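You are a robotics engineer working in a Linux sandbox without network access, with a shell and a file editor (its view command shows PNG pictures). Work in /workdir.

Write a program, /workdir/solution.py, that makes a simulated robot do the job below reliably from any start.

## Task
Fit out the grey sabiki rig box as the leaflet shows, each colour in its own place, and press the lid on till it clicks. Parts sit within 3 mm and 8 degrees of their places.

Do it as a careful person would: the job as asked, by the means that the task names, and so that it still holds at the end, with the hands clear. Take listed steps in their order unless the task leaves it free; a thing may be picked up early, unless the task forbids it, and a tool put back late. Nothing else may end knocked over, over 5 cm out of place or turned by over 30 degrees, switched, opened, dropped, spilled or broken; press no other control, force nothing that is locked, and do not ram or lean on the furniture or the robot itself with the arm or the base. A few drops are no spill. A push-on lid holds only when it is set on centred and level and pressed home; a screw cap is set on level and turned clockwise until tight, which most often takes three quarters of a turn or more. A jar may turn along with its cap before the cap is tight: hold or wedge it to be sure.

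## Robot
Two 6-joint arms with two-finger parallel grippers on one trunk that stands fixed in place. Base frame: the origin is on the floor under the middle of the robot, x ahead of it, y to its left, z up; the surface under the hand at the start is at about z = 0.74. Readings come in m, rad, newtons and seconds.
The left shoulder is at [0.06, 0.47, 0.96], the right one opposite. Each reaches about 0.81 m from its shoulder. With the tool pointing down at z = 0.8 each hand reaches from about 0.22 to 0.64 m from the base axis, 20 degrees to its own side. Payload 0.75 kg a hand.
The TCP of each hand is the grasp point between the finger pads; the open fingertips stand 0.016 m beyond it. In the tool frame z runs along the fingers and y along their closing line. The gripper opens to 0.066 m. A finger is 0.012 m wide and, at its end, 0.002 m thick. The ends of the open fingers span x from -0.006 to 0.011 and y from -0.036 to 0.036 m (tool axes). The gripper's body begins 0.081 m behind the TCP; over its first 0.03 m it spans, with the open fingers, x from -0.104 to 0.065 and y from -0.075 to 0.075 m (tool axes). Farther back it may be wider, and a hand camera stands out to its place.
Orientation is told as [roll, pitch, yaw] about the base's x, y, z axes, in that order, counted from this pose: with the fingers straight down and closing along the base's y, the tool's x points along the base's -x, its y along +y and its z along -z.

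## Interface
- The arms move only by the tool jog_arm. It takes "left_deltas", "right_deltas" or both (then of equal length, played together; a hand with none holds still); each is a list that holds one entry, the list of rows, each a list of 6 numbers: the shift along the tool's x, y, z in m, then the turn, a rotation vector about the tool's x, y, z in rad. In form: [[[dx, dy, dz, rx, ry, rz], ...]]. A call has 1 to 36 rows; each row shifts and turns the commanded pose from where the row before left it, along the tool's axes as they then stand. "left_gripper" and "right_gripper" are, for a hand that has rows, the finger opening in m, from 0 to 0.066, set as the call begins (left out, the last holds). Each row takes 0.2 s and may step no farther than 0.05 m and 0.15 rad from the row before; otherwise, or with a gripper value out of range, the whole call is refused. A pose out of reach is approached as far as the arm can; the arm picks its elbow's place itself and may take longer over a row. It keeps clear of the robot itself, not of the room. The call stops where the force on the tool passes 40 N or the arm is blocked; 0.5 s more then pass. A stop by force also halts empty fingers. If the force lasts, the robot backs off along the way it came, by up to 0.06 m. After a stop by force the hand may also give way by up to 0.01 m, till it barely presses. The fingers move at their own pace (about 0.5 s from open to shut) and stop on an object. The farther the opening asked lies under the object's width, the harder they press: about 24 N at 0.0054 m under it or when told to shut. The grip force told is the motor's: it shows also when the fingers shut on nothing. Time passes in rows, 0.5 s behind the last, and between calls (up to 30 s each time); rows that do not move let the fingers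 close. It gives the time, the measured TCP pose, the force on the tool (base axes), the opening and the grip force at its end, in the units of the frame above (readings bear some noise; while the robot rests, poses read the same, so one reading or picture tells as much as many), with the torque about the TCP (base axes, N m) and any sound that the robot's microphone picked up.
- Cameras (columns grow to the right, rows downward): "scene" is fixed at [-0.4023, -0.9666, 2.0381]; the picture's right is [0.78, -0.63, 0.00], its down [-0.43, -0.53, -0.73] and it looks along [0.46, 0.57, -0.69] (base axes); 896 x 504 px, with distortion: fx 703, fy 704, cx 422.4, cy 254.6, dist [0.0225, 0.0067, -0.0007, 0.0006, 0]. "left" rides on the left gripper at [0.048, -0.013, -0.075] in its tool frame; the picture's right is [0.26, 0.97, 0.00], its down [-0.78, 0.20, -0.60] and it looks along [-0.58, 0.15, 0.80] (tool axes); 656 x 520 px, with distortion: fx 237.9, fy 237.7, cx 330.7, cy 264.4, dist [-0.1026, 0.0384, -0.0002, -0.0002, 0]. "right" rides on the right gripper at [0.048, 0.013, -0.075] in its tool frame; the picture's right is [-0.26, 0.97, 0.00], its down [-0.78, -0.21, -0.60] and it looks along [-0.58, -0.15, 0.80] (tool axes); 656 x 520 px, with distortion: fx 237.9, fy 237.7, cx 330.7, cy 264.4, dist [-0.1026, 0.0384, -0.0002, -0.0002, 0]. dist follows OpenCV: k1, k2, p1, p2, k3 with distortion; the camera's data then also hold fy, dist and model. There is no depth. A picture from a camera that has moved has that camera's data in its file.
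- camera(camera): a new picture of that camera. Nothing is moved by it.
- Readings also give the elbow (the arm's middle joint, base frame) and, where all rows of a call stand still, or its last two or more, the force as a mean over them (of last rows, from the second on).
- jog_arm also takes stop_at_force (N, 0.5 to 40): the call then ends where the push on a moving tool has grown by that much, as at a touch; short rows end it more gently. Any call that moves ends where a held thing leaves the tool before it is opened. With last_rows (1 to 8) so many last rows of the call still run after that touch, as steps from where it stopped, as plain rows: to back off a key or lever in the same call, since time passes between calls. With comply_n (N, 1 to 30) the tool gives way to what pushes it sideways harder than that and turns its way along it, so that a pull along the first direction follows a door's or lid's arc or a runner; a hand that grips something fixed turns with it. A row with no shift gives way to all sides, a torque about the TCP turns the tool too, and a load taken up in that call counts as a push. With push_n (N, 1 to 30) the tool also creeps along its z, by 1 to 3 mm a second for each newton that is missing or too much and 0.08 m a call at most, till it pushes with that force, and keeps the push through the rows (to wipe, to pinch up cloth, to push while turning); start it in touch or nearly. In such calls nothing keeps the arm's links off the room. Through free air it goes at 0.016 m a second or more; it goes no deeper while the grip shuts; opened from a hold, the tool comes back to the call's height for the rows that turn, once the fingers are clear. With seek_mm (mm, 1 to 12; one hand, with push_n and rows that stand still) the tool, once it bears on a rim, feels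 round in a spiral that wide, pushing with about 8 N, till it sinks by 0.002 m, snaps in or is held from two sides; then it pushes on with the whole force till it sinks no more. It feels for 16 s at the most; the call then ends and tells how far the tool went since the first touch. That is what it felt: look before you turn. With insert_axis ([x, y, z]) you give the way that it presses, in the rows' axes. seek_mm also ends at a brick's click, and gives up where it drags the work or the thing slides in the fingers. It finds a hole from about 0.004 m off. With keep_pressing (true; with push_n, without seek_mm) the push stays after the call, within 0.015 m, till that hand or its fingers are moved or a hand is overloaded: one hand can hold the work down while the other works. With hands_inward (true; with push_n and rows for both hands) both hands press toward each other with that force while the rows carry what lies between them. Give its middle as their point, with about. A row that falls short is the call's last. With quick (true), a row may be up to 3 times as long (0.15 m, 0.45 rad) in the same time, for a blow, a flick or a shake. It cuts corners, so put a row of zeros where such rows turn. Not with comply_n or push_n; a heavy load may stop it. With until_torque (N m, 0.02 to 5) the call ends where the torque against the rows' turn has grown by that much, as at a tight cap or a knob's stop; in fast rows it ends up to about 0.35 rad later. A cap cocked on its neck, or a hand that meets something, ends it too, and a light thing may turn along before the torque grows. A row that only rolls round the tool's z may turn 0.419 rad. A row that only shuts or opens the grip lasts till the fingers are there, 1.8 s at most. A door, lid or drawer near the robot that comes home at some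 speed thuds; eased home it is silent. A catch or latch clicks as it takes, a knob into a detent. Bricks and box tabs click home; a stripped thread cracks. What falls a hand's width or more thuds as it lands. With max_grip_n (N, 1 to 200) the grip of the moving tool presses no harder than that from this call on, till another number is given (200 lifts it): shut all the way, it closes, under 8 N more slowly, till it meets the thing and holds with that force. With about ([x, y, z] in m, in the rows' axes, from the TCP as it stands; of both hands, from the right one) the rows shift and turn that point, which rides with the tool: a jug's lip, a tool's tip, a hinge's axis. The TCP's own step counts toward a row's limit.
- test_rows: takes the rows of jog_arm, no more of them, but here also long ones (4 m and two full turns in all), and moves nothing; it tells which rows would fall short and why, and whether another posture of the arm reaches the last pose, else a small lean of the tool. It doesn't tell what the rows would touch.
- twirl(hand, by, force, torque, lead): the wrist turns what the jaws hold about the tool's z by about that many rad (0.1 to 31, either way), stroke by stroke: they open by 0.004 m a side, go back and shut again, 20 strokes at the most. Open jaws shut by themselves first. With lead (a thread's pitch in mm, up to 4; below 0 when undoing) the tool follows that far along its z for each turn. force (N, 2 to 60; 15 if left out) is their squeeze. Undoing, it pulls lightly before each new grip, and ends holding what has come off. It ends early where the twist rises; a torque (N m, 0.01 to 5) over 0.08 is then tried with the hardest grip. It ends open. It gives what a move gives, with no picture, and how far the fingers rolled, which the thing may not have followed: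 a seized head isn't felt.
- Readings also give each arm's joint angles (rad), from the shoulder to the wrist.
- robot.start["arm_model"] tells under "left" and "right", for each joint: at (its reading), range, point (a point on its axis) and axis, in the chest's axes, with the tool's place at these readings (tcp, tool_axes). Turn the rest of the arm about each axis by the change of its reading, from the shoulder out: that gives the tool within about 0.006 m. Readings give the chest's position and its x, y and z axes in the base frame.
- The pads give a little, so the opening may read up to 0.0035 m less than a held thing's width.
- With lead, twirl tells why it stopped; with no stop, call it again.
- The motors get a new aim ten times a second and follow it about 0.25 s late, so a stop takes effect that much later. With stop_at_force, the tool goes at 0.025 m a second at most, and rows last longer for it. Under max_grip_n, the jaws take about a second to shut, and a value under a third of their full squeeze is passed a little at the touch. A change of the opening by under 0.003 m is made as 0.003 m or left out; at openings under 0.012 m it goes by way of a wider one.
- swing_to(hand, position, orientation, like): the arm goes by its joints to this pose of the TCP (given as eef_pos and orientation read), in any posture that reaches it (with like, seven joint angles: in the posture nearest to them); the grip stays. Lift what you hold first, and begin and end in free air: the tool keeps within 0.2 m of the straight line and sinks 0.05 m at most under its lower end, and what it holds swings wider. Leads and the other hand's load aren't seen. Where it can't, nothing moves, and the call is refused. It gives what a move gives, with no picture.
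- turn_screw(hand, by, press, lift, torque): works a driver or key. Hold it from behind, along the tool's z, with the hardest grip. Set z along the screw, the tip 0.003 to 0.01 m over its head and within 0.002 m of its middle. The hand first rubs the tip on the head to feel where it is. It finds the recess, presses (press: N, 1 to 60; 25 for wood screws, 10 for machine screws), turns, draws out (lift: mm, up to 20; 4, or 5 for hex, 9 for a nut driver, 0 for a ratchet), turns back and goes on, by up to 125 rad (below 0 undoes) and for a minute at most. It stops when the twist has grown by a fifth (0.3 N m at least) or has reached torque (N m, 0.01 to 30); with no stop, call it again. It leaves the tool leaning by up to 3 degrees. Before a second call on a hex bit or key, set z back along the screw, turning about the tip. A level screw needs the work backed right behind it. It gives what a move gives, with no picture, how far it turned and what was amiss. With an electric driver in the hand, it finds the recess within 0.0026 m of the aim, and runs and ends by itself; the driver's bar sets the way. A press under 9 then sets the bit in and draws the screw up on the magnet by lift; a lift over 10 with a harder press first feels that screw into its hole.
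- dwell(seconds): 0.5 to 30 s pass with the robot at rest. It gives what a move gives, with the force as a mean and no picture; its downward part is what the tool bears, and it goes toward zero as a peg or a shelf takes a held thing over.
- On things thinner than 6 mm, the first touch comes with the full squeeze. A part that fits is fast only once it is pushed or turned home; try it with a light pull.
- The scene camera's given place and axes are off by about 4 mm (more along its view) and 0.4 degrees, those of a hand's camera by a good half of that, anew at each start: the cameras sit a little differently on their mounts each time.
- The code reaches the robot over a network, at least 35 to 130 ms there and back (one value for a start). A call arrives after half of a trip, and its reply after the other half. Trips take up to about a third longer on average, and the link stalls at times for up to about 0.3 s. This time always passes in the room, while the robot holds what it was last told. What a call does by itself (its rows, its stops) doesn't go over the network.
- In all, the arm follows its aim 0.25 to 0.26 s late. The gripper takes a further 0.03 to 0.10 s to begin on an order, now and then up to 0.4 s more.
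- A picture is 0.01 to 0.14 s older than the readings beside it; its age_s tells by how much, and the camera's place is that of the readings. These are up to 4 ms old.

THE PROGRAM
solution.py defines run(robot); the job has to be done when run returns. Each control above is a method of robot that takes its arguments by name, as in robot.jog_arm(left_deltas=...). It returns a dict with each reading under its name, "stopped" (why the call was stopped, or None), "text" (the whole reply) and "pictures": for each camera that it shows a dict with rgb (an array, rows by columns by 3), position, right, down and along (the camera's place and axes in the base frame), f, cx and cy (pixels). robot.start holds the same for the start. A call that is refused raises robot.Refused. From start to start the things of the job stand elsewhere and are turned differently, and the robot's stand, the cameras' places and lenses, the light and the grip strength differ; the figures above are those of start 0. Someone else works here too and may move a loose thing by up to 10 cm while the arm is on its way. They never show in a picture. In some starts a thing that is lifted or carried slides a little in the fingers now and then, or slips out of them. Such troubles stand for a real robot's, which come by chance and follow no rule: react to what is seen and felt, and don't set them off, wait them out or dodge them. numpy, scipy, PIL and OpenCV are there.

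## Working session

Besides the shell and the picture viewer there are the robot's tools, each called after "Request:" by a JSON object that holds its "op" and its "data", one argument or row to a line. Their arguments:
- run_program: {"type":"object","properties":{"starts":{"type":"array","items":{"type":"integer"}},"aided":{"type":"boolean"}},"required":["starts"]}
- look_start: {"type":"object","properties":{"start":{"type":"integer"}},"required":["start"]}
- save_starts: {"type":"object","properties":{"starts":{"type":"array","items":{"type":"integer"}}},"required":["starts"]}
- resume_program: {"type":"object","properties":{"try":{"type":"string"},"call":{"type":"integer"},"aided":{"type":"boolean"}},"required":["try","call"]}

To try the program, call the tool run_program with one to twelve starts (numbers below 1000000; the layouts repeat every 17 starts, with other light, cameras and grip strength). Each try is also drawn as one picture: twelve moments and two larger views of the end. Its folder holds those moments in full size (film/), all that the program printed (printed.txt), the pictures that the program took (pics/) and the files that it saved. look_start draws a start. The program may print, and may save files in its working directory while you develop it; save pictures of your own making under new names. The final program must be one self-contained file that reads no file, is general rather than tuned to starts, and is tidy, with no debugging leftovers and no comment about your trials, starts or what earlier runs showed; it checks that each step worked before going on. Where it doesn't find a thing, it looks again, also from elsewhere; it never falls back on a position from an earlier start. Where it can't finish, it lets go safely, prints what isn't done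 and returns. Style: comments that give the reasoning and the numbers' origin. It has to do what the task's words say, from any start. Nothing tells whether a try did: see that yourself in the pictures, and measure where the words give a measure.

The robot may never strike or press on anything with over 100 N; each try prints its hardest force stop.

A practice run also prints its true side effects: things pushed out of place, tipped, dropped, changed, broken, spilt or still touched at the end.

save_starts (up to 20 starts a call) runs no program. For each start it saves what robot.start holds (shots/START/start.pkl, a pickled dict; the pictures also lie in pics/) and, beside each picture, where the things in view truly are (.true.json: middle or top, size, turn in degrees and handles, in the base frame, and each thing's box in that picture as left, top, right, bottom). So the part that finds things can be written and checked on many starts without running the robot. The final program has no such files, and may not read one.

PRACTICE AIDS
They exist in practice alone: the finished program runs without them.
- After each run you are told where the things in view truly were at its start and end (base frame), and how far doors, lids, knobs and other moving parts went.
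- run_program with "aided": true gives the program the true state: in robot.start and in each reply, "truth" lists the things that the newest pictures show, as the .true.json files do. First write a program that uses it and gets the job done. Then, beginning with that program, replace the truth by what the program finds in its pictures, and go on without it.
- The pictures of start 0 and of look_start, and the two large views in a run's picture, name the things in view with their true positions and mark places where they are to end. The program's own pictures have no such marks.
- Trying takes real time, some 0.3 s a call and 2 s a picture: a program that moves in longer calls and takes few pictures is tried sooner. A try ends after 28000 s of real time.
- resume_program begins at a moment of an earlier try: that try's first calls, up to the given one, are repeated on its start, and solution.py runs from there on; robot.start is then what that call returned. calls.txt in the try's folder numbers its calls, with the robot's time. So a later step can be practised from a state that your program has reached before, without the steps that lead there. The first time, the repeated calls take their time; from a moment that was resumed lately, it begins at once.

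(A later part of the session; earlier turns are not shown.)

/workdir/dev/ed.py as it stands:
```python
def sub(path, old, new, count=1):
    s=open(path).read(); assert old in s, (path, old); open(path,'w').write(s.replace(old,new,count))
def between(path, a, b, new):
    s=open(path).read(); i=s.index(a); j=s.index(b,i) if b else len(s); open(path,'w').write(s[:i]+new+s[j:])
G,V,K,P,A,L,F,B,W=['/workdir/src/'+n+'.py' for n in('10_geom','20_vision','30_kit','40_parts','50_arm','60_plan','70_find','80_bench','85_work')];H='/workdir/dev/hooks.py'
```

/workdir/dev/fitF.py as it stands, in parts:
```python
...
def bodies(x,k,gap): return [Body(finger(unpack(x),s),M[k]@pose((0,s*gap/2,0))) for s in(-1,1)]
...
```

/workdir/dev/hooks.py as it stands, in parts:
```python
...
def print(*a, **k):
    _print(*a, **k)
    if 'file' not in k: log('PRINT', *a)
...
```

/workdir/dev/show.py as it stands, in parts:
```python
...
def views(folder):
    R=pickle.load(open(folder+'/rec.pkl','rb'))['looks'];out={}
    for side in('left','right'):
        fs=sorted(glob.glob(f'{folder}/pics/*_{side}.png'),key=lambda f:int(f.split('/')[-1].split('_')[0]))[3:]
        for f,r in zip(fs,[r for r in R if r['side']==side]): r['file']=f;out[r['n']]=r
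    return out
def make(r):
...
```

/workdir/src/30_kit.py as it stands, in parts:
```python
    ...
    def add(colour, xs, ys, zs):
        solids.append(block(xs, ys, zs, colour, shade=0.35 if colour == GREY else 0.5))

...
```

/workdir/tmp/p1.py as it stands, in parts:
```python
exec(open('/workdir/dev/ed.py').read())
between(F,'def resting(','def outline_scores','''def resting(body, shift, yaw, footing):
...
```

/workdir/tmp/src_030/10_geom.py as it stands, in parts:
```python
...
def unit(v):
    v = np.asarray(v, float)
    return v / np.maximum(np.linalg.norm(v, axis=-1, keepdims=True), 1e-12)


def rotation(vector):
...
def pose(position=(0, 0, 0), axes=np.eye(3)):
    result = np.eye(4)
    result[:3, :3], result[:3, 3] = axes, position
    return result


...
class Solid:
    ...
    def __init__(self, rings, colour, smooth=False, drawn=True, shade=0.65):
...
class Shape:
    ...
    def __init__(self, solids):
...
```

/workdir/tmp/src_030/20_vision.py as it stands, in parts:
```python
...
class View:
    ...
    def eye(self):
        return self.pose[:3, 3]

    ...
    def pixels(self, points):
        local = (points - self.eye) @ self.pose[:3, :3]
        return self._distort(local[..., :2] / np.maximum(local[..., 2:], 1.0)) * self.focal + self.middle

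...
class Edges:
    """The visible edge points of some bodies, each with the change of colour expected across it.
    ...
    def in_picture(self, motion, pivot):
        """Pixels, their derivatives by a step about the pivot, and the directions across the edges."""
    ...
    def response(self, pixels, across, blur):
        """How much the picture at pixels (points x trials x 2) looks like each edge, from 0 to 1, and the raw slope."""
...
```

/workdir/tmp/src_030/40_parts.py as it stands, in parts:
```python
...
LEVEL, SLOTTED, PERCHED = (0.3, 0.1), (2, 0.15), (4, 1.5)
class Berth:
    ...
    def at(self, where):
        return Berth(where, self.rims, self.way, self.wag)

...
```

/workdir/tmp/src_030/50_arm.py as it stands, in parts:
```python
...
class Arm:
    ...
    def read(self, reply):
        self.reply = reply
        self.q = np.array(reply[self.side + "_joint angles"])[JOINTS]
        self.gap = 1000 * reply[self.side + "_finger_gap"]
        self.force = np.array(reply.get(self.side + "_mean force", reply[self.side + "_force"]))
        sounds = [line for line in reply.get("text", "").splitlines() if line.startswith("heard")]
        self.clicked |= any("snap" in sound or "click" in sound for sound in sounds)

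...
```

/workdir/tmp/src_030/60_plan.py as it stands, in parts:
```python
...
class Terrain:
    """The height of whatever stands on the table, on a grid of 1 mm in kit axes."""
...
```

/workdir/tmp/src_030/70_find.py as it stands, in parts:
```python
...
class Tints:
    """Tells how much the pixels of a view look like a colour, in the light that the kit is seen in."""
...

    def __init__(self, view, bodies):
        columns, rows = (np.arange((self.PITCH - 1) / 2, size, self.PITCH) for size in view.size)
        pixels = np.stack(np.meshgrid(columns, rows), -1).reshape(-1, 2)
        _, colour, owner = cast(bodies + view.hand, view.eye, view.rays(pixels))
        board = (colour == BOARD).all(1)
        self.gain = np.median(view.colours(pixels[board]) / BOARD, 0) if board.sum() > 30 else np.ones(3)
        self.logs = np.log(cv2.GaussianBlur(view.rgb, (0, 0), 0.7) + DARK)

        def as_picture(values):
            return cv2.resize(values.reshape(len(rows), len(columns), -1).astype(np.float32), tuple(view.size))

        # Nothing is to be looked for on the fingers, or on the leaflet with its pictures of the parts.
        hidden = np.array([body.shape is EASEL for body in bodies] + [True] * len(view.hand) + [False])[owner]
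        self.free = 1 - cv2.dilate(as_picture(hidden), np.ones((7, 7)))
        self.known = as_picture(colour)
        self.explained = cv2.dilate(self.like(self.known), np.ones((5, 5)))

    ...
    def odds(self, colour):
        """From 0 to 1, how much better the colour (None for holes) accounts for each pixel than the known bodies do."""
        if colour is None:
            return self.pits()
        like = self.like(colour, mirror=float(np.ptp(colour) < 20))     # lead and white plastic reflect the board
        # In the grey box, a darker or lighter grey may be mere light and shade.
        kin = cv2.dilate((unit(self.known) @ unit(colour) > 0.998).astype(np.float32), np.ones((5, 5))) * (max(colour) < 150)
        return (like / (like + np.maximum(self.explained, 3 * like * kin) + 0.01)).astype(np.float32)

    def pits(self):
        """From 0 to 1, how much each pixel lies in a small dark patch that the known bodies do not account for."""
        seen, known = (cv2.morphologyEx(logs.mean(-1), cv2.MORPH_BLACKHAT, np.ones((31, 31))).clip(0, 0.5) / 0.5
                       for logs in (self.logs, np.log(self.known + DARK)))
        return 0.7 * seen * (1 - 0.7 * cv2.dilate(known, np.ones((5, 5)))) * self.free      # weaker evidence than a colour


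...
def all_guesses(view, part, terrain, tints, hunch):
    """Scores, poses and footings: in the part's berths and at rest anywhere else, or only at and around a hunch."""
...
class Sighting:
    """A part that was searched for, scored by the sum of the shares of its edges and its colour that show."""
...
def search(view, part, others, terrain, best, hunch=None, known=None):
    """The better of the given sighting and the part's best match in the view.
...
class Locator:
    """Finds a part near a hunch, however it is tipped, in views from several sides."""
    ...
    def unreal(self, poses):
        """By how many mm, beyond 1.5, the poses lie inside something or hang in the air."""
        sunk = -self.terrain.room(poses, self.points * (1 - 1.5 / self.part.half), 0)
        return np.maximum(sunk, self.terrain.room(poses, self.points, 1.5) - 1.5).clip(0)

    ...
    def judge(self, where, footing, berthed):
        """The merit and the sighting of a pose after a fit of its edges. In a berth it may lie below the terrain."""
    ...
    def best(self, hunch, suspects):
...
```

View /workdir/tmp/a.png

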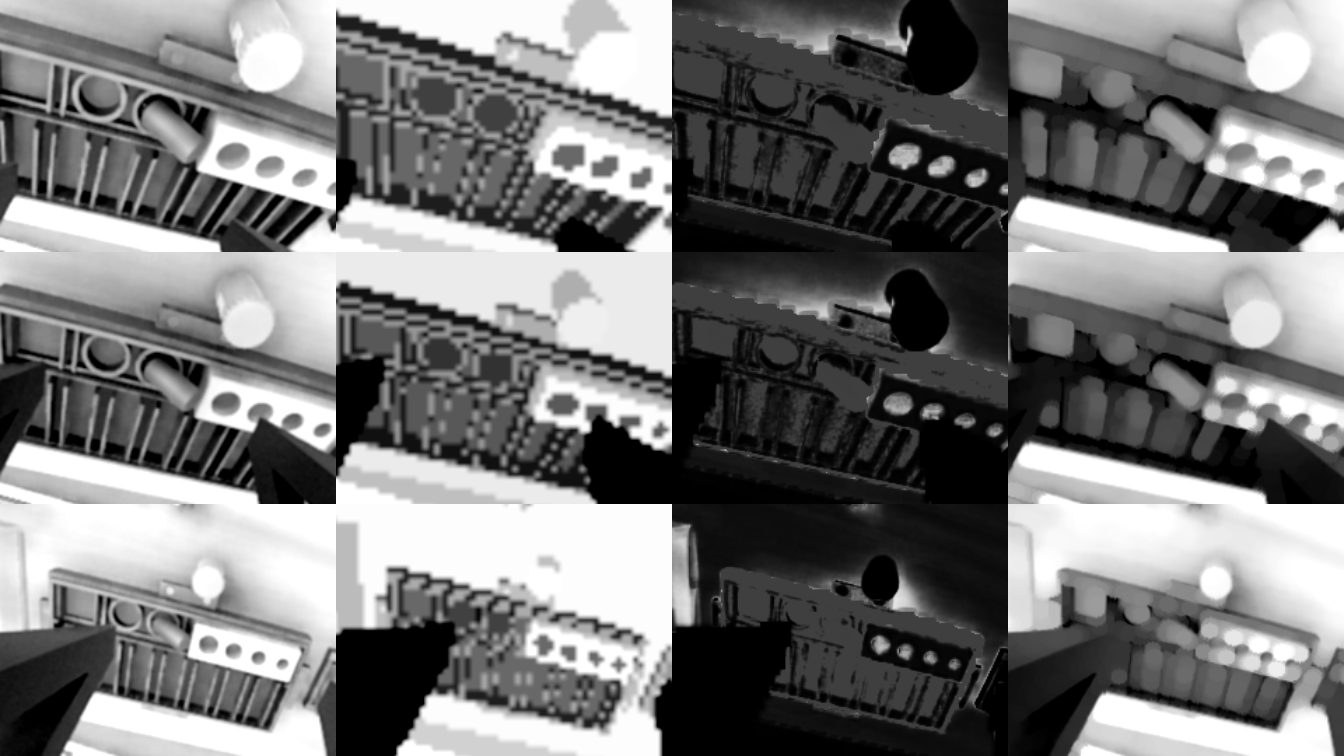

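```bash
cd /workdir; cat > tmp/t34.py <<'E'
import sys;argv=sys.argv;sys.argv=sys.argv[:1]
exec(open('/workdir/dev/show.py').read())
def covered(v,bodies,sig=2.5):
    e=Edges(v,bodies[:1],bodies[1:],4000,shun=v.hand)
    px,_,across=e.in_picture(np.eye(4),np.zeros(3))
    s=e.response(px[:,None]+np.array([-1,0,1])[:,None]*across[:,None],across,0.8)[0].max(1)
    maps=np.zeros((2,*v.size[::-1]),np.float32);c,r=np.rint(px).astype(int).T
    np.add.at(maps[0],(r,c),s);np.add.at(maps[1],(r,c),1)
    a,b=(cv2.GaussianBlur(m,(0,0),sig) for m in maps)
    return (b-a)/(b+0.01), (b-3*a).clip(0)/(b+0.02)
V=views('/workdir/runs/030_start219');ims=[]
for n in (51,57,59):
    v=make(V[n]);P=[p for p in v.parts if p.pose is not None]
    t=Tints(v,v.fix+P);c=v.pixels(np.array([-29,-9,20.]));x,y=c.astype(int)
    t0=time.time();m1,m2=covered(v,v.fix+P);print(time.time()-t0)
    like=t.like(np.array([105,98,95.]),1.0)
    row=[]
    for m in (m1,m2,like,m2*(like/(like+0.1))):
        m=np.pad(m,150)[y+150-90:y+150+90,x+150-120:x+150+120]
        row.append(cv2.resize((m.clip(0,1)*255).astype(np.uint8),None,fx=1.4,fy=1.4))
    ims.append(np.hstack(row))
cv2.imwrite('/workdir/tmp/a.png',np.vstack(ims))
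E
python3 tmp/t34.py
```

```text
0.0420534610748291
0.042638301849365234
0.04095888137817383
```

View /workdir/tmp/a.png

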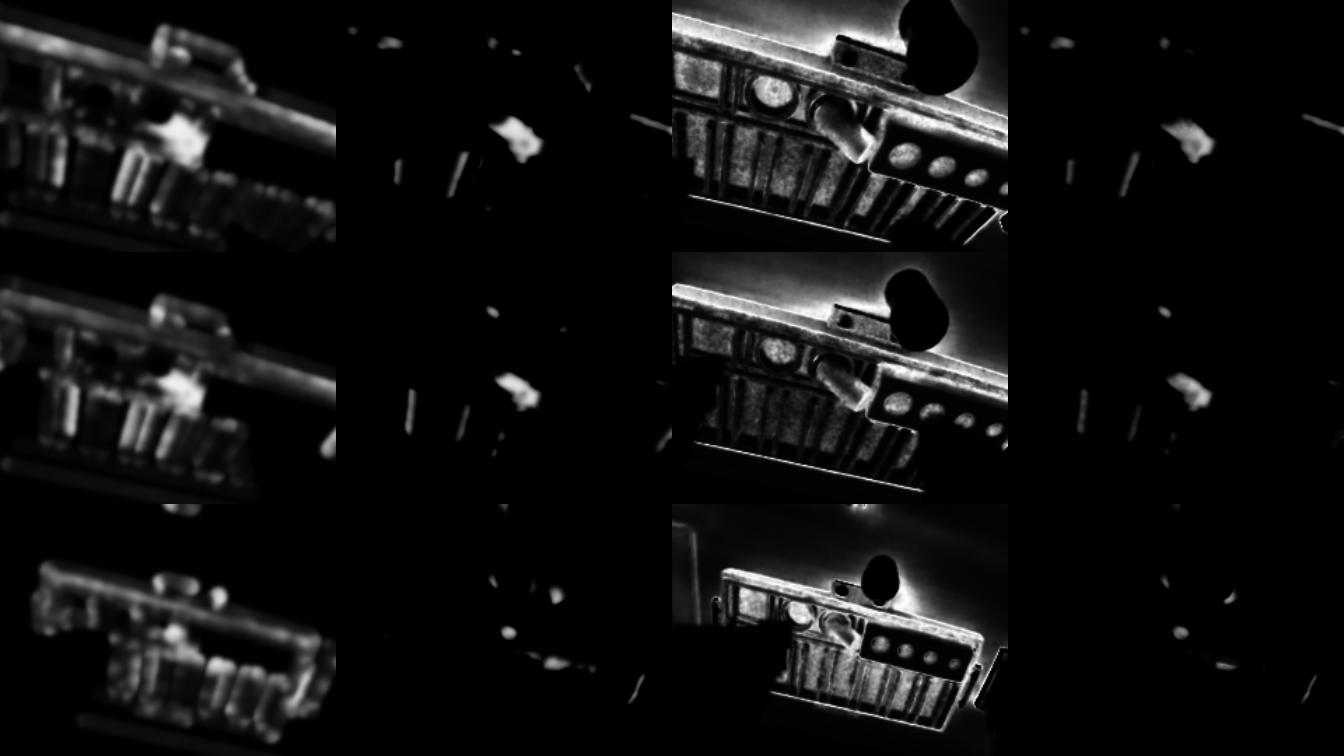

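```bash
cd /workdir; python3 - <<'E'
exec(open('dev/ed.py').read())
sub(F,"""    def __init__(self, view, bodies):
        columns, rows =""","""    def __init__(self, view, bodies):
        self.view, self.bodies = view, bodies
        columns, rows =""")
between(F,"        # In the grey box, a darker or lighter grey may be mere light and shade.","    def pits(self):",
'''        # In the grey box, a darker or lighter grey may be mere light and shade, unless it hides the box's edges.
        kin = cv2.dilate((unit(self.known) @ unit(colour) > 0.998).astype(np.float32), np.ones((5, 5))) * (max(colour) < 150)
        odds = like / (like + np.maximum(self.explained, 3 * like * kin) + 0.01)
        return np.maximum(odds, kin * self.covered() * like / (like + 0.05) if kin.any() else 0).astype(np.float32)

    def covered(self):
        """From 0 to 1, how much the kit's edges around each pixel fail to show."""
        edges = Edges(self.view, self.bodies[:1], self.bodies[1:], 4000, shun=self.view.hand)
        pixels, _, across = edges.in_picture(np.eye(4), np.zeros(3))
        shown = edges.response(pixels[:, None] + [[-1], [0], [1]] * across[:, None], across, 0.8)[0].max(1)
        sums = np.zeros((*self.logs.shape[:2], 2), np.float32)
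        # Even in the open a third of them are too faint to be seen.
        np.add.at(sums, tuple(np.rint(pixels).astype(int).T[::-1]), np.c_[1 - 2.5 * shown, np.ones(len(shown))])
        lack, density = cv2.split(cv2.GaussianBlur(sums, (0, 0), 2.5))
        return (1.5 * lack / (density + 0.02)).clip(0, 1)

''')
E
cat > tmp/t35.py <<'E'
import sys;argv=sys.argv;sys.argv=sys.argv[:1]
exec(open('/workdir/dev/show.py').read())
V=views('/workdir/runs/030_start219')
vs={n:make(V[n]) for n in (47,49,51,53,55,57,59)}
v=vs[51];part=[p for p in v.parts if p.name=='16 mm sinker'][0];part.pose=None
others=v.fix+[p for p in v.parts if p.pose is not None];T=Terrain(others)
def f(s): return None if s.pose is None else f'{s.score:.2f}/{s.edges:.2f} {s.pose[:3,3].round(1)} z{s.pose[:3,2].round(2)} {s.footing}'
for n,w in vs.items():
    t0=time.time();G=sorted(all_guesses(w,part,T,Tints(w,others),None),key=lambda g:-g[0])
    print(n,f(search(w,part,others,T,Sighting(score=Sighting.FAINT),known=[])),[(round(float(g[0]),2),*g[1][:3,3].round().astype(int).tolist()) for g in G[:4]],round(time.time()-t0,1))
for ns in((47,49,51),(53,55,57)):
    L=Locator([vs[n] for n in ns],part,others,T)
    z=unit([-12,-27,-24.]);W=pose((-29,-9,20),np.c_[unit(np.cross(Z,z)),np.cross(z,unit(np.cross(Z,z))),z])
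    m,s=L.judge(W,PERCHED,False);print('true',round(m,2),f(s),L.unreal(s.pose[None]))
    for h in (pose((-31,27,69)),pose((-22,2,28),rotation(X*np.pi/2)),pose((-25,0,37))):
        t0=time.time();print('  ',f(L.best(Sighting(h,PERCHED,0),())),round(time.time()-t0,1))
E
python3 tmp/t35.py
```

```text
47 0.81/0.60 [-32.4  30.1  33.6] z[-0.04  0.07  1.  ] (2, 0.15) [(0.24, -16, 129, 17), (0.24, 1, 60, 26), (0.22, 6, 57, 12), (0.2, 12, 30, 12)] 1.0
49 0.89/0.24 [-73.5  32.2  21.5] z[0. 0. 1.] (0.3, 0.1) [(0.65, -74, 33, 22), (0.6, -65, 44, 8), (0.53, -62, 39, 22), (0.47, -74, 40, 8)] 0.6
51 0.90/0.67 [-29.9  -8.9  24.3] z[-0.38 -0.91 -0.14] (4, 1.5) [(0.34, -62, -43, 8), (0.3, -71, -33, 22), (0.25, -65, -32, 8), (0.25, -62, -53, 8)] 1.0
53 0.81/0.27 [-31.6 117.6  21.5] z[0. 0. 1.] (0.3, 0.1) [(0.54, -35, 126, 22), (0.42, -42, 126, 8), (0.31, -59, 164, 8), (0.29, -24, 129, 17)] 0.7
55 0.88/0.66 [-27.2  -5.2  24.1] z[0.63 0.78 0.02] (4, 1.5) [(0.33, -75, 30, 8), (0.32, -5, 472, -10), (0.31, -74, 33, 22), (0.28, -86, 33, 22)] 0.9
57 0.99/0.58 [ 76.8 477.1 -10. ] z[ 0.08 -1.    0.  ] (0.3, 0.1) [(0.52, 73, 476, -10), (0.36, 76, 460, -10), (0.35, -65, -37, 8), (0.33, -71, -33, 22)] 0.7
59 0.94/0.43 [-64.1  40.5   8. ] z[ 0. -1. -0.] (0.3, 0.1) [(0.57, -71, 36, 22), (0.51, -62, 40, 8), (0.44, -72, 33, 8)] 0.5
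true 0.27 0.92/0.55 [-28.4 -10.   19.8] z[-0.08 -0.76 -0.64] (4, 1.5) [7.06]
   0.92/0.46 [-30.9   0.4  35.9] z[-0.54 -0.1   0.84] (4, 1.5) 0.9
   0.86/0.42 [-32.7  -0.5  35.4] z[-0.59  0.04  0.8 ] (4, 1.5) 1.0
   0.88/0.42 [-32.5   0.   35.8] z[-0.59 -0.04  0.8 ] (4, 1.5) 0.8
true 0.38 0.98/0.58 [-29.1  -9.   23.2] z[-0.07 -0.78 -0.62] (4, 1.5) [3.43]
   0.95/0.48 [-25.6  -0.6  26.4] z[-0.38  0.47  0.8 ] (4, 1.5) 0.8
   0.89/0.44 [-33.1  -0.7  35.3] z[-0.56  0.22  0.8 ] (4, 1.5) 0.8
   0.88/0.41 [-32.9  -1.3  34.4] z[-0.56  0.19  0.8 ] (4, 1.5) 0.8
```

```bash
cd /workdir && diff -r tmp/src_030 src; wc -l src/*.py; cat src/70_find.py
```

```text
diff -r tmp/src_030/70_find.py src/70_find.py
31a32
>         self.view, self.bodies = view, bodies
65c66
<         # In the grey box, a darker or lighter grey may be mere light and shade.
---
>         # In the grey box, a darker or lighter grey may be mere light and shade, unless it hides the box's edges.
67c68,80
<         return (like / (like + np.maximum(self.explained, 3 * like * kin) + 0.01)).astype(np.float32)
---
>         odds = like / (like + np.maximum(self.explained, 3 * like * kin) + 0.01)
>         return np.maximum(odds, kin * self.covered() * like / (like + 0.05) if kin.any() else 0).astype(np.float32)
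> 
>     def covered(self):
>         """From 0 to 1, how much the kit's edges around each pixel fail to show."""
>         edges = Edges(self.view, self.bodies[:1], self.bodies[1:], 4000, shun=self.view.hand)
>         pixels, _, across = edges.in_picture(np.eye(4), np.zeros(3))
>         shown = edges.response(pixels[:, None] + [[-1], [0], [1]] * across[:, None], across, 0.8)[0].max(1)
>         sums = np.zeros((*self.logs.shape[:2], 2), np.float32)
>         # Even in the open a third of them are too faint to be seen.
>         np.add.at(sums, tuple(np.rint(pixels).astype(int).T[::-1]), np.c_[1 - 2.5 * shown, np.ones(len(shown))])
>         lack, density = cv2.split(cv2.GaussianBlur(sums, (0, 0), 2.5))
>         return (1.5 * lack / (density + 0.02)).clip(0, 1)
   202 src/10_geom.py
   271 src/20_vision.py
    62 src/30_kit.py
   287 src/40_parts.py
   320 src/50_arm.py
   238 src/60_plan.py
   292 src/70_find.py
   288 src/80_bench.py
   410 src/85_work.py
  2370 total
# ------------------------------------------------------------------ finding things

def locate_kit(view, kit):
    """The kit's pose in the base frame from the scene camera, or None. The view is left in kit axes."""
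    # It lies within the arms' reach on the table, whose top is at 740 mm, and faces the robot.
    seeds = [pose((450, y, 740 - TABLE_Z), rotation(Z * yaw * DEG)) for y in (0, -90, 90) for yaw in range(-30, 31, 10)]
    view.pose = view.told
    best = max((align(view, [Body(kit.shape, seed)], [], seed, spread((60, 60, 5), (0.3, 0.3, 4))) for seed in seeds),
               key=lambda match: match.score)
    view.pose = inverse(best.pose) @ view.told
    if fit_camera(view, [kit], [], np.eye(4), spread(6, 0.5)).score < 0.25:
        return None
    return view.told @ inverse(view.pose)


def locate_easel(view, kit):
    """The leaflet's easel, which stands somewhere behind the board, or None."""
    best = max((fit_body(view, Body(EASEL, pose((165, y, TABLE_Z + 1))), [kit], spread((25, 40, 0.5), (0.1, 0.3, 6)))
                for y in (-120, -40, 40, 120)), key=lambda match: match.score)
    return Body(EASEL, best.pose) if best.score > 0.35 else None


WARM = (np.log(np.add(BOARD, DARK)) - np.log(np.add(BOARD, DARK)).mean()).astype(np.float32)       # the board's tint


class Tints:
    """Tells how much the pixels of a view look like a colour, in the light that the kit is seen in."""

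    PITCH = 4       # px between the rays that sample the known bodies

    def __init__(self, view, bodies):
        self.view, self.bodies = view, bodies
        columns, rows = (np.arange((self.PITCH - 1) / 2, size, self.PITCH) for size in view.size)
        pixels = np.stack(np.meshgrid(columns, rows), -1).reshape(-1, 2)
        _, colour, owner = cast(bodies + view.hand, view.eye, view.rays(pixels))
        board = (colour == BOARD).all(1)
        self.gain = np.median(view.colours(pixels[board]) / BOARD, 0) if board.sum() > 30 else np.ones(3)
        self.logs = np.log(cv2.GaussianBlur(view.rgb, (0, 0), 0.7) + DARK)

        def as_picture(values):
            return cv2.resize(values.reshape(len(rows), len(columns), -1).astype(np.float32), tuple(view.size))

        # Nothing is to be looked for on the fingers, or on the leaflet with its pictures of the parts.
        hidden = np.array([body.shape is EASEL for body in bodies] + [True] * len(view.hand) + [False])[owner]
        self.free = 1 - cv2.dilate(as_picture(hidden), np.ones((7, 7)))
        self.known = as_picture(colour)
        self.explained = cv2.dilate(self.like(self.known), np.ones((5, 5)))

    def like(self, colour, mirror=0.0):
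        """From 0 to 1 for each pixel. The colour may have taken on the board's tint by the share 'mirror'."""
        wanted = np.log(np.minimum(self.gain * colour, 255) + DARK).astype(np.float32)
        ratio = self.logs - wanted
        shade = ratio.mean(-1)
        tint = ratio - shade[..., None]
        tint -= (tint @ WARM / (WARM @ WARM)).clip(0, mirror)[..., None] * WARM
        tint = (tint ** 2).sum(-1)
        # Shadows and side faces are darker by up to half; strong colours vary the most in their tint.
        width = 0.04 + 0.25 * wanted.std(-1)
        return (1 + tint / width ** 2 + ((shade + 0.25) / 0.5) ** 2) ** -3 * self.free

    def odds(self, colour):
        """From 0 to 1, how much better the colour (None for holes) accounts for each pixel than the known bodies do."""
        if colour is None:
            return self.pits()
        like = self.like(colour, mirror=float(np.ptp(colour) < 20))     # lead and white plastic reflect the board
        # In the grey box, a darker or lighter grey may be mere light and shade, unless it hides the box's edges.
        kin = cv2.dilate((unit(self.known) @ unit(colour) > 0.998).astype(np.float32), np.ones((5, 5))) * (max(colour) < 150)
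        odds = like / (like + np.maximum(self.explained, 3 * like * kin) + 0.01)
        return np.maximum(odds, kin * self.covered() * like / (like + 0.05) if kin.any() else 0).astype(np.float32)

    def covered(self):
        """From 0 to 1, how much the kit's edges around each pixel fail to show."""
        edges = Edges(self.view, self.bodies[:1], self.bodies[1:], 4000, shun=self.view.hand)
        pixels, _, across = edges.in_picture(np.eye(4), np.zeros(3))
        shown = edges.response(pixels[:, None] + [[-1], [0], [1]] * across[:, None], across, 0.8)[0].max(1)
        sums = np.zeros((*self.logs.shape[:2], 2), np.float32)
        # Even in the open a third of them are too faint to be seen.
        np.add.at(sums, tuple(np.rint(pixels).astype(int).T[::-1]), np.c_[1 - 2.5 * shown, np.ones(len(shown))])
        lack, density = cv2.split(cv2.GaussianBlur(sums, (0, 0), 2.5))
        return (1.5 * lack / (density + 0.02)).clip(0, 1)

    def pits(self):
        """From 0 to 1, how much each pixel lies in a small dark patch that the known bodies do not account for."""
        seen, known = (cv2.morphologyEx(logs.mean(-1), cv2.MORPH_BLACKHAT, np.ones((31, 31))).clip(0, 0.5) / 0.5
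                       for logs in (self.logs, np.log(self.known + DARK)))
        return 0.7 * seen * (1 - 0.7 * cv2.dilate(known, np.ones((5, 5)))) * self.free      # weaker evidence than a colour


def resting(body, shift, yaw, footing):
    """The covariance of a body at rest. One camera hardly tells its distance or how it is tipped; its footing does."""
    lean, height = footing
    reach = np.abs(body.shape.corners @ body.pose[:2, :3].T).max(0)     # a long body cannot tip without one end rising
    return spread((shift, shift, height), (*np.minimum(lean, 3 * height / reach[::-1] / DEG), yaw))


def fit_at_rest(view, part, where, others, shift, yaw, footing):
    body = Body(part.shape, where)
    return fit_body(view, body, others, resting(body, shift, yaw, footing), view.hand)


def outline_scores(view, odds, corners):
    """How well outlines, each given by a set of corners, enclose a patch of high odds."""
    pixels = view.pixels(corners)
    ways = np.array([level(angle)[:2] for angle in range(0, 360, 30)])
    rim = np.take_along_axis(pixels, (pixels @ ways.T).argmax(1)[..., None], 1)
    rim = np.concatenate([rim, (rim + np.roll(rim, 1, 1)) / 2], 1)
    middle = rim.mean(1, keepdims=True)
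    inside = np.mean([lookup(odds, middle + share * (rim - middle)).mean(1) for share in (0.85, 0.7, 0.4)], 0)
    outside = lookup(odds, middle + 1.15 * (rim - middle) + 2 * unit(rim - middle)).mean(1)
    return (inside - 0.5 * outside) * (view.shows(rim).mean(1) > 0.7)


def patch_scores(view, odds, patches, poses):
    return np.mean([outline_scores(view, odds, patch @ np.swapaxes(poses[:, :3, :3], 1, 2) + poses[:, None, :3, 3])
                    for patch in patches], 0)


def guesses(view, part, rest, odds, patches, terrain, grid):
    """Scores and poses of the part at rest, at any point of the grid, whose patches best match the odds."""
    middle = carry(rest, patches[len(patches) // 2].mean(0))
    rest = pose(-middle * [1, 1, 0]) @ rest         # so that it spins about that patch
    if np.median(np.ptp(patches[0], axis=0)) > 25:
        grid = grid[(grid % 6 < 3).all(1)]          # for a large patch, fewer spots go farther
    spots = np.c_[grid, terrain.under(grid, 5)]
    pixels = view.pixels(spots + middle * Z)
    in_view = view.shows(pixels) & (unit(spots - view.eye) @ view.pose[:3, 2] > 0.4) & (spots[:, 2] < 60)
    blobs = cv2.GaussianBlur(odds, (0, 0), 4) - 0.7 * cv2.blur(odds, (45, 45))
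    blobs -= 0.6 * cv2.dilate(blobs, np.ones((21, 21)))      # so that one bright streak does not take all the spots
    spots = spots[np.argsort(np.where(in_view, -lookup(blobs, pixels), 9))[:300]]
    turns = np.array(part.distinct(spins(Z, 48 if part.shape.radius > 40 else 24) @ rest))
    poses = products(np.array([pose(spot) for spot in spots]), turns)
    poses = poses[terrain.room(poses, part.shape.points[::len(part.shape.points) // 40], 0) > -5]
    if not len(poses):
        return
    scores = patch_scores(view, odds, patches, poses)
    scores -= 0.2 * (poses[:, 2, 3] - rest[2, 3] > FLOOR_Z + 1)         # few things come to rest on top of others
    least = max(0.15, 0.6 * scores.max())
    for _ in range(5):
        if scores.max() > least:
            best = poses[scores.argmax()]
            yield scores.max(), best
            scores[np.linalg.norm(poses[:, :3, 3] - best[:3, 3], axis=1) < max(10, part.shape.radius / 2.5)] = 0


def label_vote(view, part, where):
    """From -1 to 1, how well the side that faces the camera shows the part's label the right way round."""
    for face, label in part.labels:
        if unit(carry(inverse(where @ face), view.eye))[2] > 0.2:
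            up, right = np.meshgrid(*(np.arange(-size / 4 - 3.5, size / 4 + 3.5, 0.5) for size in label.shape), indexing="ij")
            points = carry(where @ face, np.stack([right, -up, 0 * up], -1))
            patch = view.colours(view.pixels(points)).mean(-1)
            return float(cv2.matchTemplate(patch, label, cv2.TM_CCOEFF_NORMED).max())
    return 0.0


def read_label(view, part):
    """Turn the part's pose to a look-alike whose label shows clearly better."""
    votes = [(label_vote(view, part, alike), alike) for alike in part.look_alikes(part.pose)]
    vote, alike = max(votes, key=lambda entry: entry[0])
    if vote > max(0.6, votes[0][0] + 0.08):
        part.pose = alike


def tell_apart(view, part, others, where, footing):
    """The best match among the poses in which the part would fill about the same space."""
    matches = [fit_at_rest(view, part, alike, others, 1.5, 2, footing) for alike in part.look_alikes(where)]
    return max(matches, key=lambda m: m.count * (m.score - 0.3 + 0.5 * label_vote(view, part, m.pose)))


def all_guesses(view, part, terrain, tints, hunch):
    """Scores, poses and footings: in the part's berths and at rest anywhere else, or only at and around a hunch."""
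    rests = []
    for rest in part.rests:
        if not any(np.abs((np.abs(rest[2, :3]) - np.abs(other[2, :3])) @ part.half) < 2 for other in rests):
            rests.append(rest)
    berths = [berth.pose for berth in part.relays] + [part.place] * (part.host is None or part.host.pose is not None)
    berths = [(where, SLOTTED) for where in berths if terrain.under(where[:3, 3], 0) < where[2, 3] + 12 * (part.host is not None)]
    grid = np.mgrid[-260:260:3, -480:480:3].reshape(2, -1).T
    if hunch:
        berths = [(hunch.pose, hunch.footing)]
        grid = grid[np.linalg.norm(grid - hunch.pose[:2, 3], axis=1) < 15 + part.shape.radius]
    for colour, patches in part.keys:
        odds = tints.odds(colour)
        for where, footing in berths:
            score = patch_scores(view, odds, patches, where[None])[0]
            # An upright white plate takes on the colour of what is around it, so its edges have to do.
            if hunch or score > 0.1 or score and np.array_equal(colour, WHITE):
                yield max(score, 0.1), where, footing
        for rest in rests:
            for score, where in guesses(view, part, rest, odds, patches, terrain, grid):
                yield score, where, LEVEL if where[2, 3] - rest[2, 3] < 1 else PERCHED


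class Sighting:
    """A part that was searched for, scored by the sum of the shares of its edges and its colour that show."""

    SURE, LIKELY, FAINT = 1.1, 0.7, 0.6

    def __init__(self, where=None, footing=None, score=LIKELY, edges=0.0):
        self.pose, self.footing, self.score, self.edges = where, footing, score, edges


def count_near(spots, where):
    return sum(np.linalg.norm(where[:3, 3] - spot_at) < 12 for spot_at in spots)


def search(view, part, others, terrain, best, hunch=None, known=None):
    """The better of the given sighting and the part's best match in the view.

    With a list of known spots, any other that is worth a closer look will do, though few of the edges match.
    """
    least = part.least_score if known is None else 0.2
    for outline, where, footing in all_guesses(view, part, terrain, Tints(view, others), hunch):
        match = fit_at_rest(view, part, where, others, 3, 8, footing)
        promising = match.score > least - 0.15 and match.score + outline > best.score - 0.3
        if promising and not count_near(known or (), match.pose):
            match = tell_apart(view, part, others, match.pose, footing)
            # The few edges of a part that would be mostly hidden are easily matched by chance.
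            bare = len(Edges(view, [Body(part.shape, match.pose)], [])) + 1
            score = match.score + outline - max(0.6 - match.count / bare, 0) - 0.25 * count_near(part.mirages, match.pose)
            if match.score > least and match.count >= (12 if footing == SLOTTED else 20) and score > best.score:
                best = Sighting(match.pose, footing, score, match.score)
        if best.score > Sighting.SURE + 0.2 and not hunch:
            break
    return best


def shaken(poses, copies, shift, angle):
    """Each pose, and copies of it that are shifted and turned at random by about so many mm and degrees."""
    steps = RANDOM.normal(size=(len(poses), copies, 6)) * np.repeat([shift, angle * DEG], 3)
    steps[:, 0] = 0
    result, steps = np.repeat(poses, copies, 0), steps.reshape(-1, 6)
    result[:, :3, 3] += steps[:, :3]
    result[:, :3, :3] = Rotation.from_rotvec(steps[:, 3:]).as_matrix() @ result[:, :3, :3]
    return result


class Locator:
    """Finds a part near a hunch, however it is tipped, in views from several sides."""

    def __init__(self, views, part, others, terrain):
        self.views, self.part, self.others, self.terrain = views, part, others, terrain
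        tints = [Tints(view, others) for view in views]
        self.odds = [[each.odds(colour) for each in tints] for colour, _ in part.keys]
        self.points = part.shape.points[::len(part.shape.points) // 120 + 1]

    def outlines(self, poses):
        """For each of the part's keys, how well the poses enclose it."""
        return np.array([np.mean([patch_scores(view, odds, patches, poses) for view, odds in zip(self.views, maps)], 0)
                         for (_, patches), maps in zip(self.part.keys, self.odds)])

    def unreal(self, poses):
        """By how many mm, beyond 1.5, the poses lie inside something or hang in the air."""
        sunk = -self.terrain.room(poses, self.points * (1 - 1.5 / self.part.half), 0)
        return np.maximum(sunk, self.terrain.room(poses, self.points, 1.5) - 1.5).clip(0)

    def tipped_poses(self, seeds):
        """Poses that touch the terrain are shaken and sifted by their outline, till three unlike ones are left."""
        def sifted(poses):
            return poses[np.argsort(0.03 * self.unreal(poses) - self.outlines(poses).mean(0))]

        poses = np.concatenate([shaken(seeds, 4000 // len(seeds), *sizes) for sizes in ((10, 15), (10, 90), (25, 40))])
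        poses[:, 2, 3] -= self.terrain.room(poses, self.points, 0)
        for shift in (5, 3, 2, 1.2):
            poses = shaken(sifted(poses)[:120], 16, shift, 1.5 * shift / self.part.shape.radius / DEG)
        found = []
        for where in sifted(poses)[:400]:
            if len(found) < 3 and all(np.greater(self.part.error(where, other), (6, 20)).any() for other in found):
                found.append(where)
        return found

    def judge(self, where, footing, berthed):
        """The merit and the sighting of a pose after a fit of its edges. In a berth it may lie below the terrain."""
        part, body = self.part, Body(self.part.shape, where)
        match = fit_in_stereo(self.views, body, self.others, spread(3, 8) if footing == PERCHED else resting(body, 2, 3, footing))
        merit = match.score + 0.5 * np.mean([label_vote(view, part, match.pose) for view in self.views])
        # The more freedom a pose has, the better it matches by chance; and few things come down on their heads.
        merit -= 0.1 * (footing == PERCHED) - 0.05 * min(part.righted(match.pose)[2, 2], 0)
        merit -= 0 if berthed else 0.02 * self.unreal(match.pose[None])[0]
        score = match.score + self.outlines(match.pose[None]).max() - 0.25 * count_near(part.mirages, match.pose)
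        where = part.righted(match.pose) if footing == PERCHED else match.pose
        return merit * min(match.count / 100, 1), Sighting(where, footing, score, match.score)

    def best(self, hunch, suspects):
        alikes, berthed = np.array(self.part.look_alikes(hunch.pose)), hunch.footing == SLOTTED
        results = [self.judge(where, hunch.footing, berthed) for where in alikes]
        results += [self.judge(where, PERCHED, berthed) for where in suspects]
        results += [self.judge(alike, PERCHED, False) for where in self.tipped_poses(alikes)
                    for alike in self.part.look_alikes(where)]
        merits = np.array([merit for merit, _ in results])
        merits[0] += 0.04       # the hunch stands unless it is clearly beaten
        return results[merits.argmax()][1]
```

```bash
cd /workdir && cat tmp/t35.py; cat dev/build.py; ls runs | tail -30
```

```text
import sys;argv=sys.argv;sys.argv=sys.argv[:1]
exec(open('/workdir/dev/show.py').read())
V=views('/workdir/runs/030_start219')
vs={n:make(V[n]) for n in (47,49,51,53,55,57,59)}
v=vs[51];part=[p for p in v.parts if p.name=='16 mm sinker'][0];part.pose=None
others=v.fix+[p for p in v.parts if p.pose is not None];T=Terrain(others)
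def f(s): return None if s.pose is None else f'{s.score:.2f}/{s.edges:.2f} {s.pose[:3,3].round(1)} z{s.pose[:3,2].round(2)} {s.footing}'
for n,w in vs.items():
    t0=time.time();G=sorted(all_guesses(w,part,T,Tints(w,others),None),key=lambda g:-g[0])
    print(n,f(search(w,part,others,T,Sighting(score=Sighting.FAINT),known=[])),[(round(float(g[0]),2),*g[1][:3,3].round().astype(int).tolist()) for g in G[:4]],round(time.time()-t0,1))
for ns in((47,49,51),(53,55,57)):
    L=Locator([vs[n] for n in ns],part,others,T)
    z=unit([-12,-27,-24.]);W=pose((-29,-9,20),np.c_[unit(np.cross(Z,z)),np.cross(z,unit(np.cross(Z,z))),z])
    m,s=L.judge(W,PERCHED,False);print('true',round(m,2),f(s),L.unreal(s.pose[None]))
    for h in (pose((-31,27,69)),pose((-22,2,28),rotation(X*np.pi/2)),pose((-25,0,37))):
        t0=time.time();print('  ',f(L.best(Sighting(h,PERCHED,0),())),round(time.time()-t0,1))
import sys,glob,pickle
src=''.join(open(f).read().rstrip('\n')+'\n\n\n' for f in sorted(glob.glob('/workdir/src/*.py'))).rstrip('\n')+'\n'
if len(sys.argv)>1:
    S={tuple(pickle.load(open(f'/workdir/shots/{i}/start.pkl','rb'))['left_eef_pos']):i for i in range(17)}
    src+=f'\n_STARTS={S!r}\n'+open('/workdir/dev/hooks.py').read()
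    for f in sys.argv[2:]: src+='\n'+open(f).read()
open('/workdir/solution.py','w').write(src);compile(src,'solution.py','exec');print(len(src.split('\n')),'lines')
027_start193
027_start194
027_start195
027_start196
027_start197
028_start198
028_start199
028_start200
028_start201
028_start202
028_start203
028_start204
028_start205
028_start206
028_start207
028_start208
028_start209
029_start5
030_start210
030_start211
030_start212
030_start213
030_start214
030_start215
030_start216
030_start217
030_start218
030_start219
030_start220
030_start221
```

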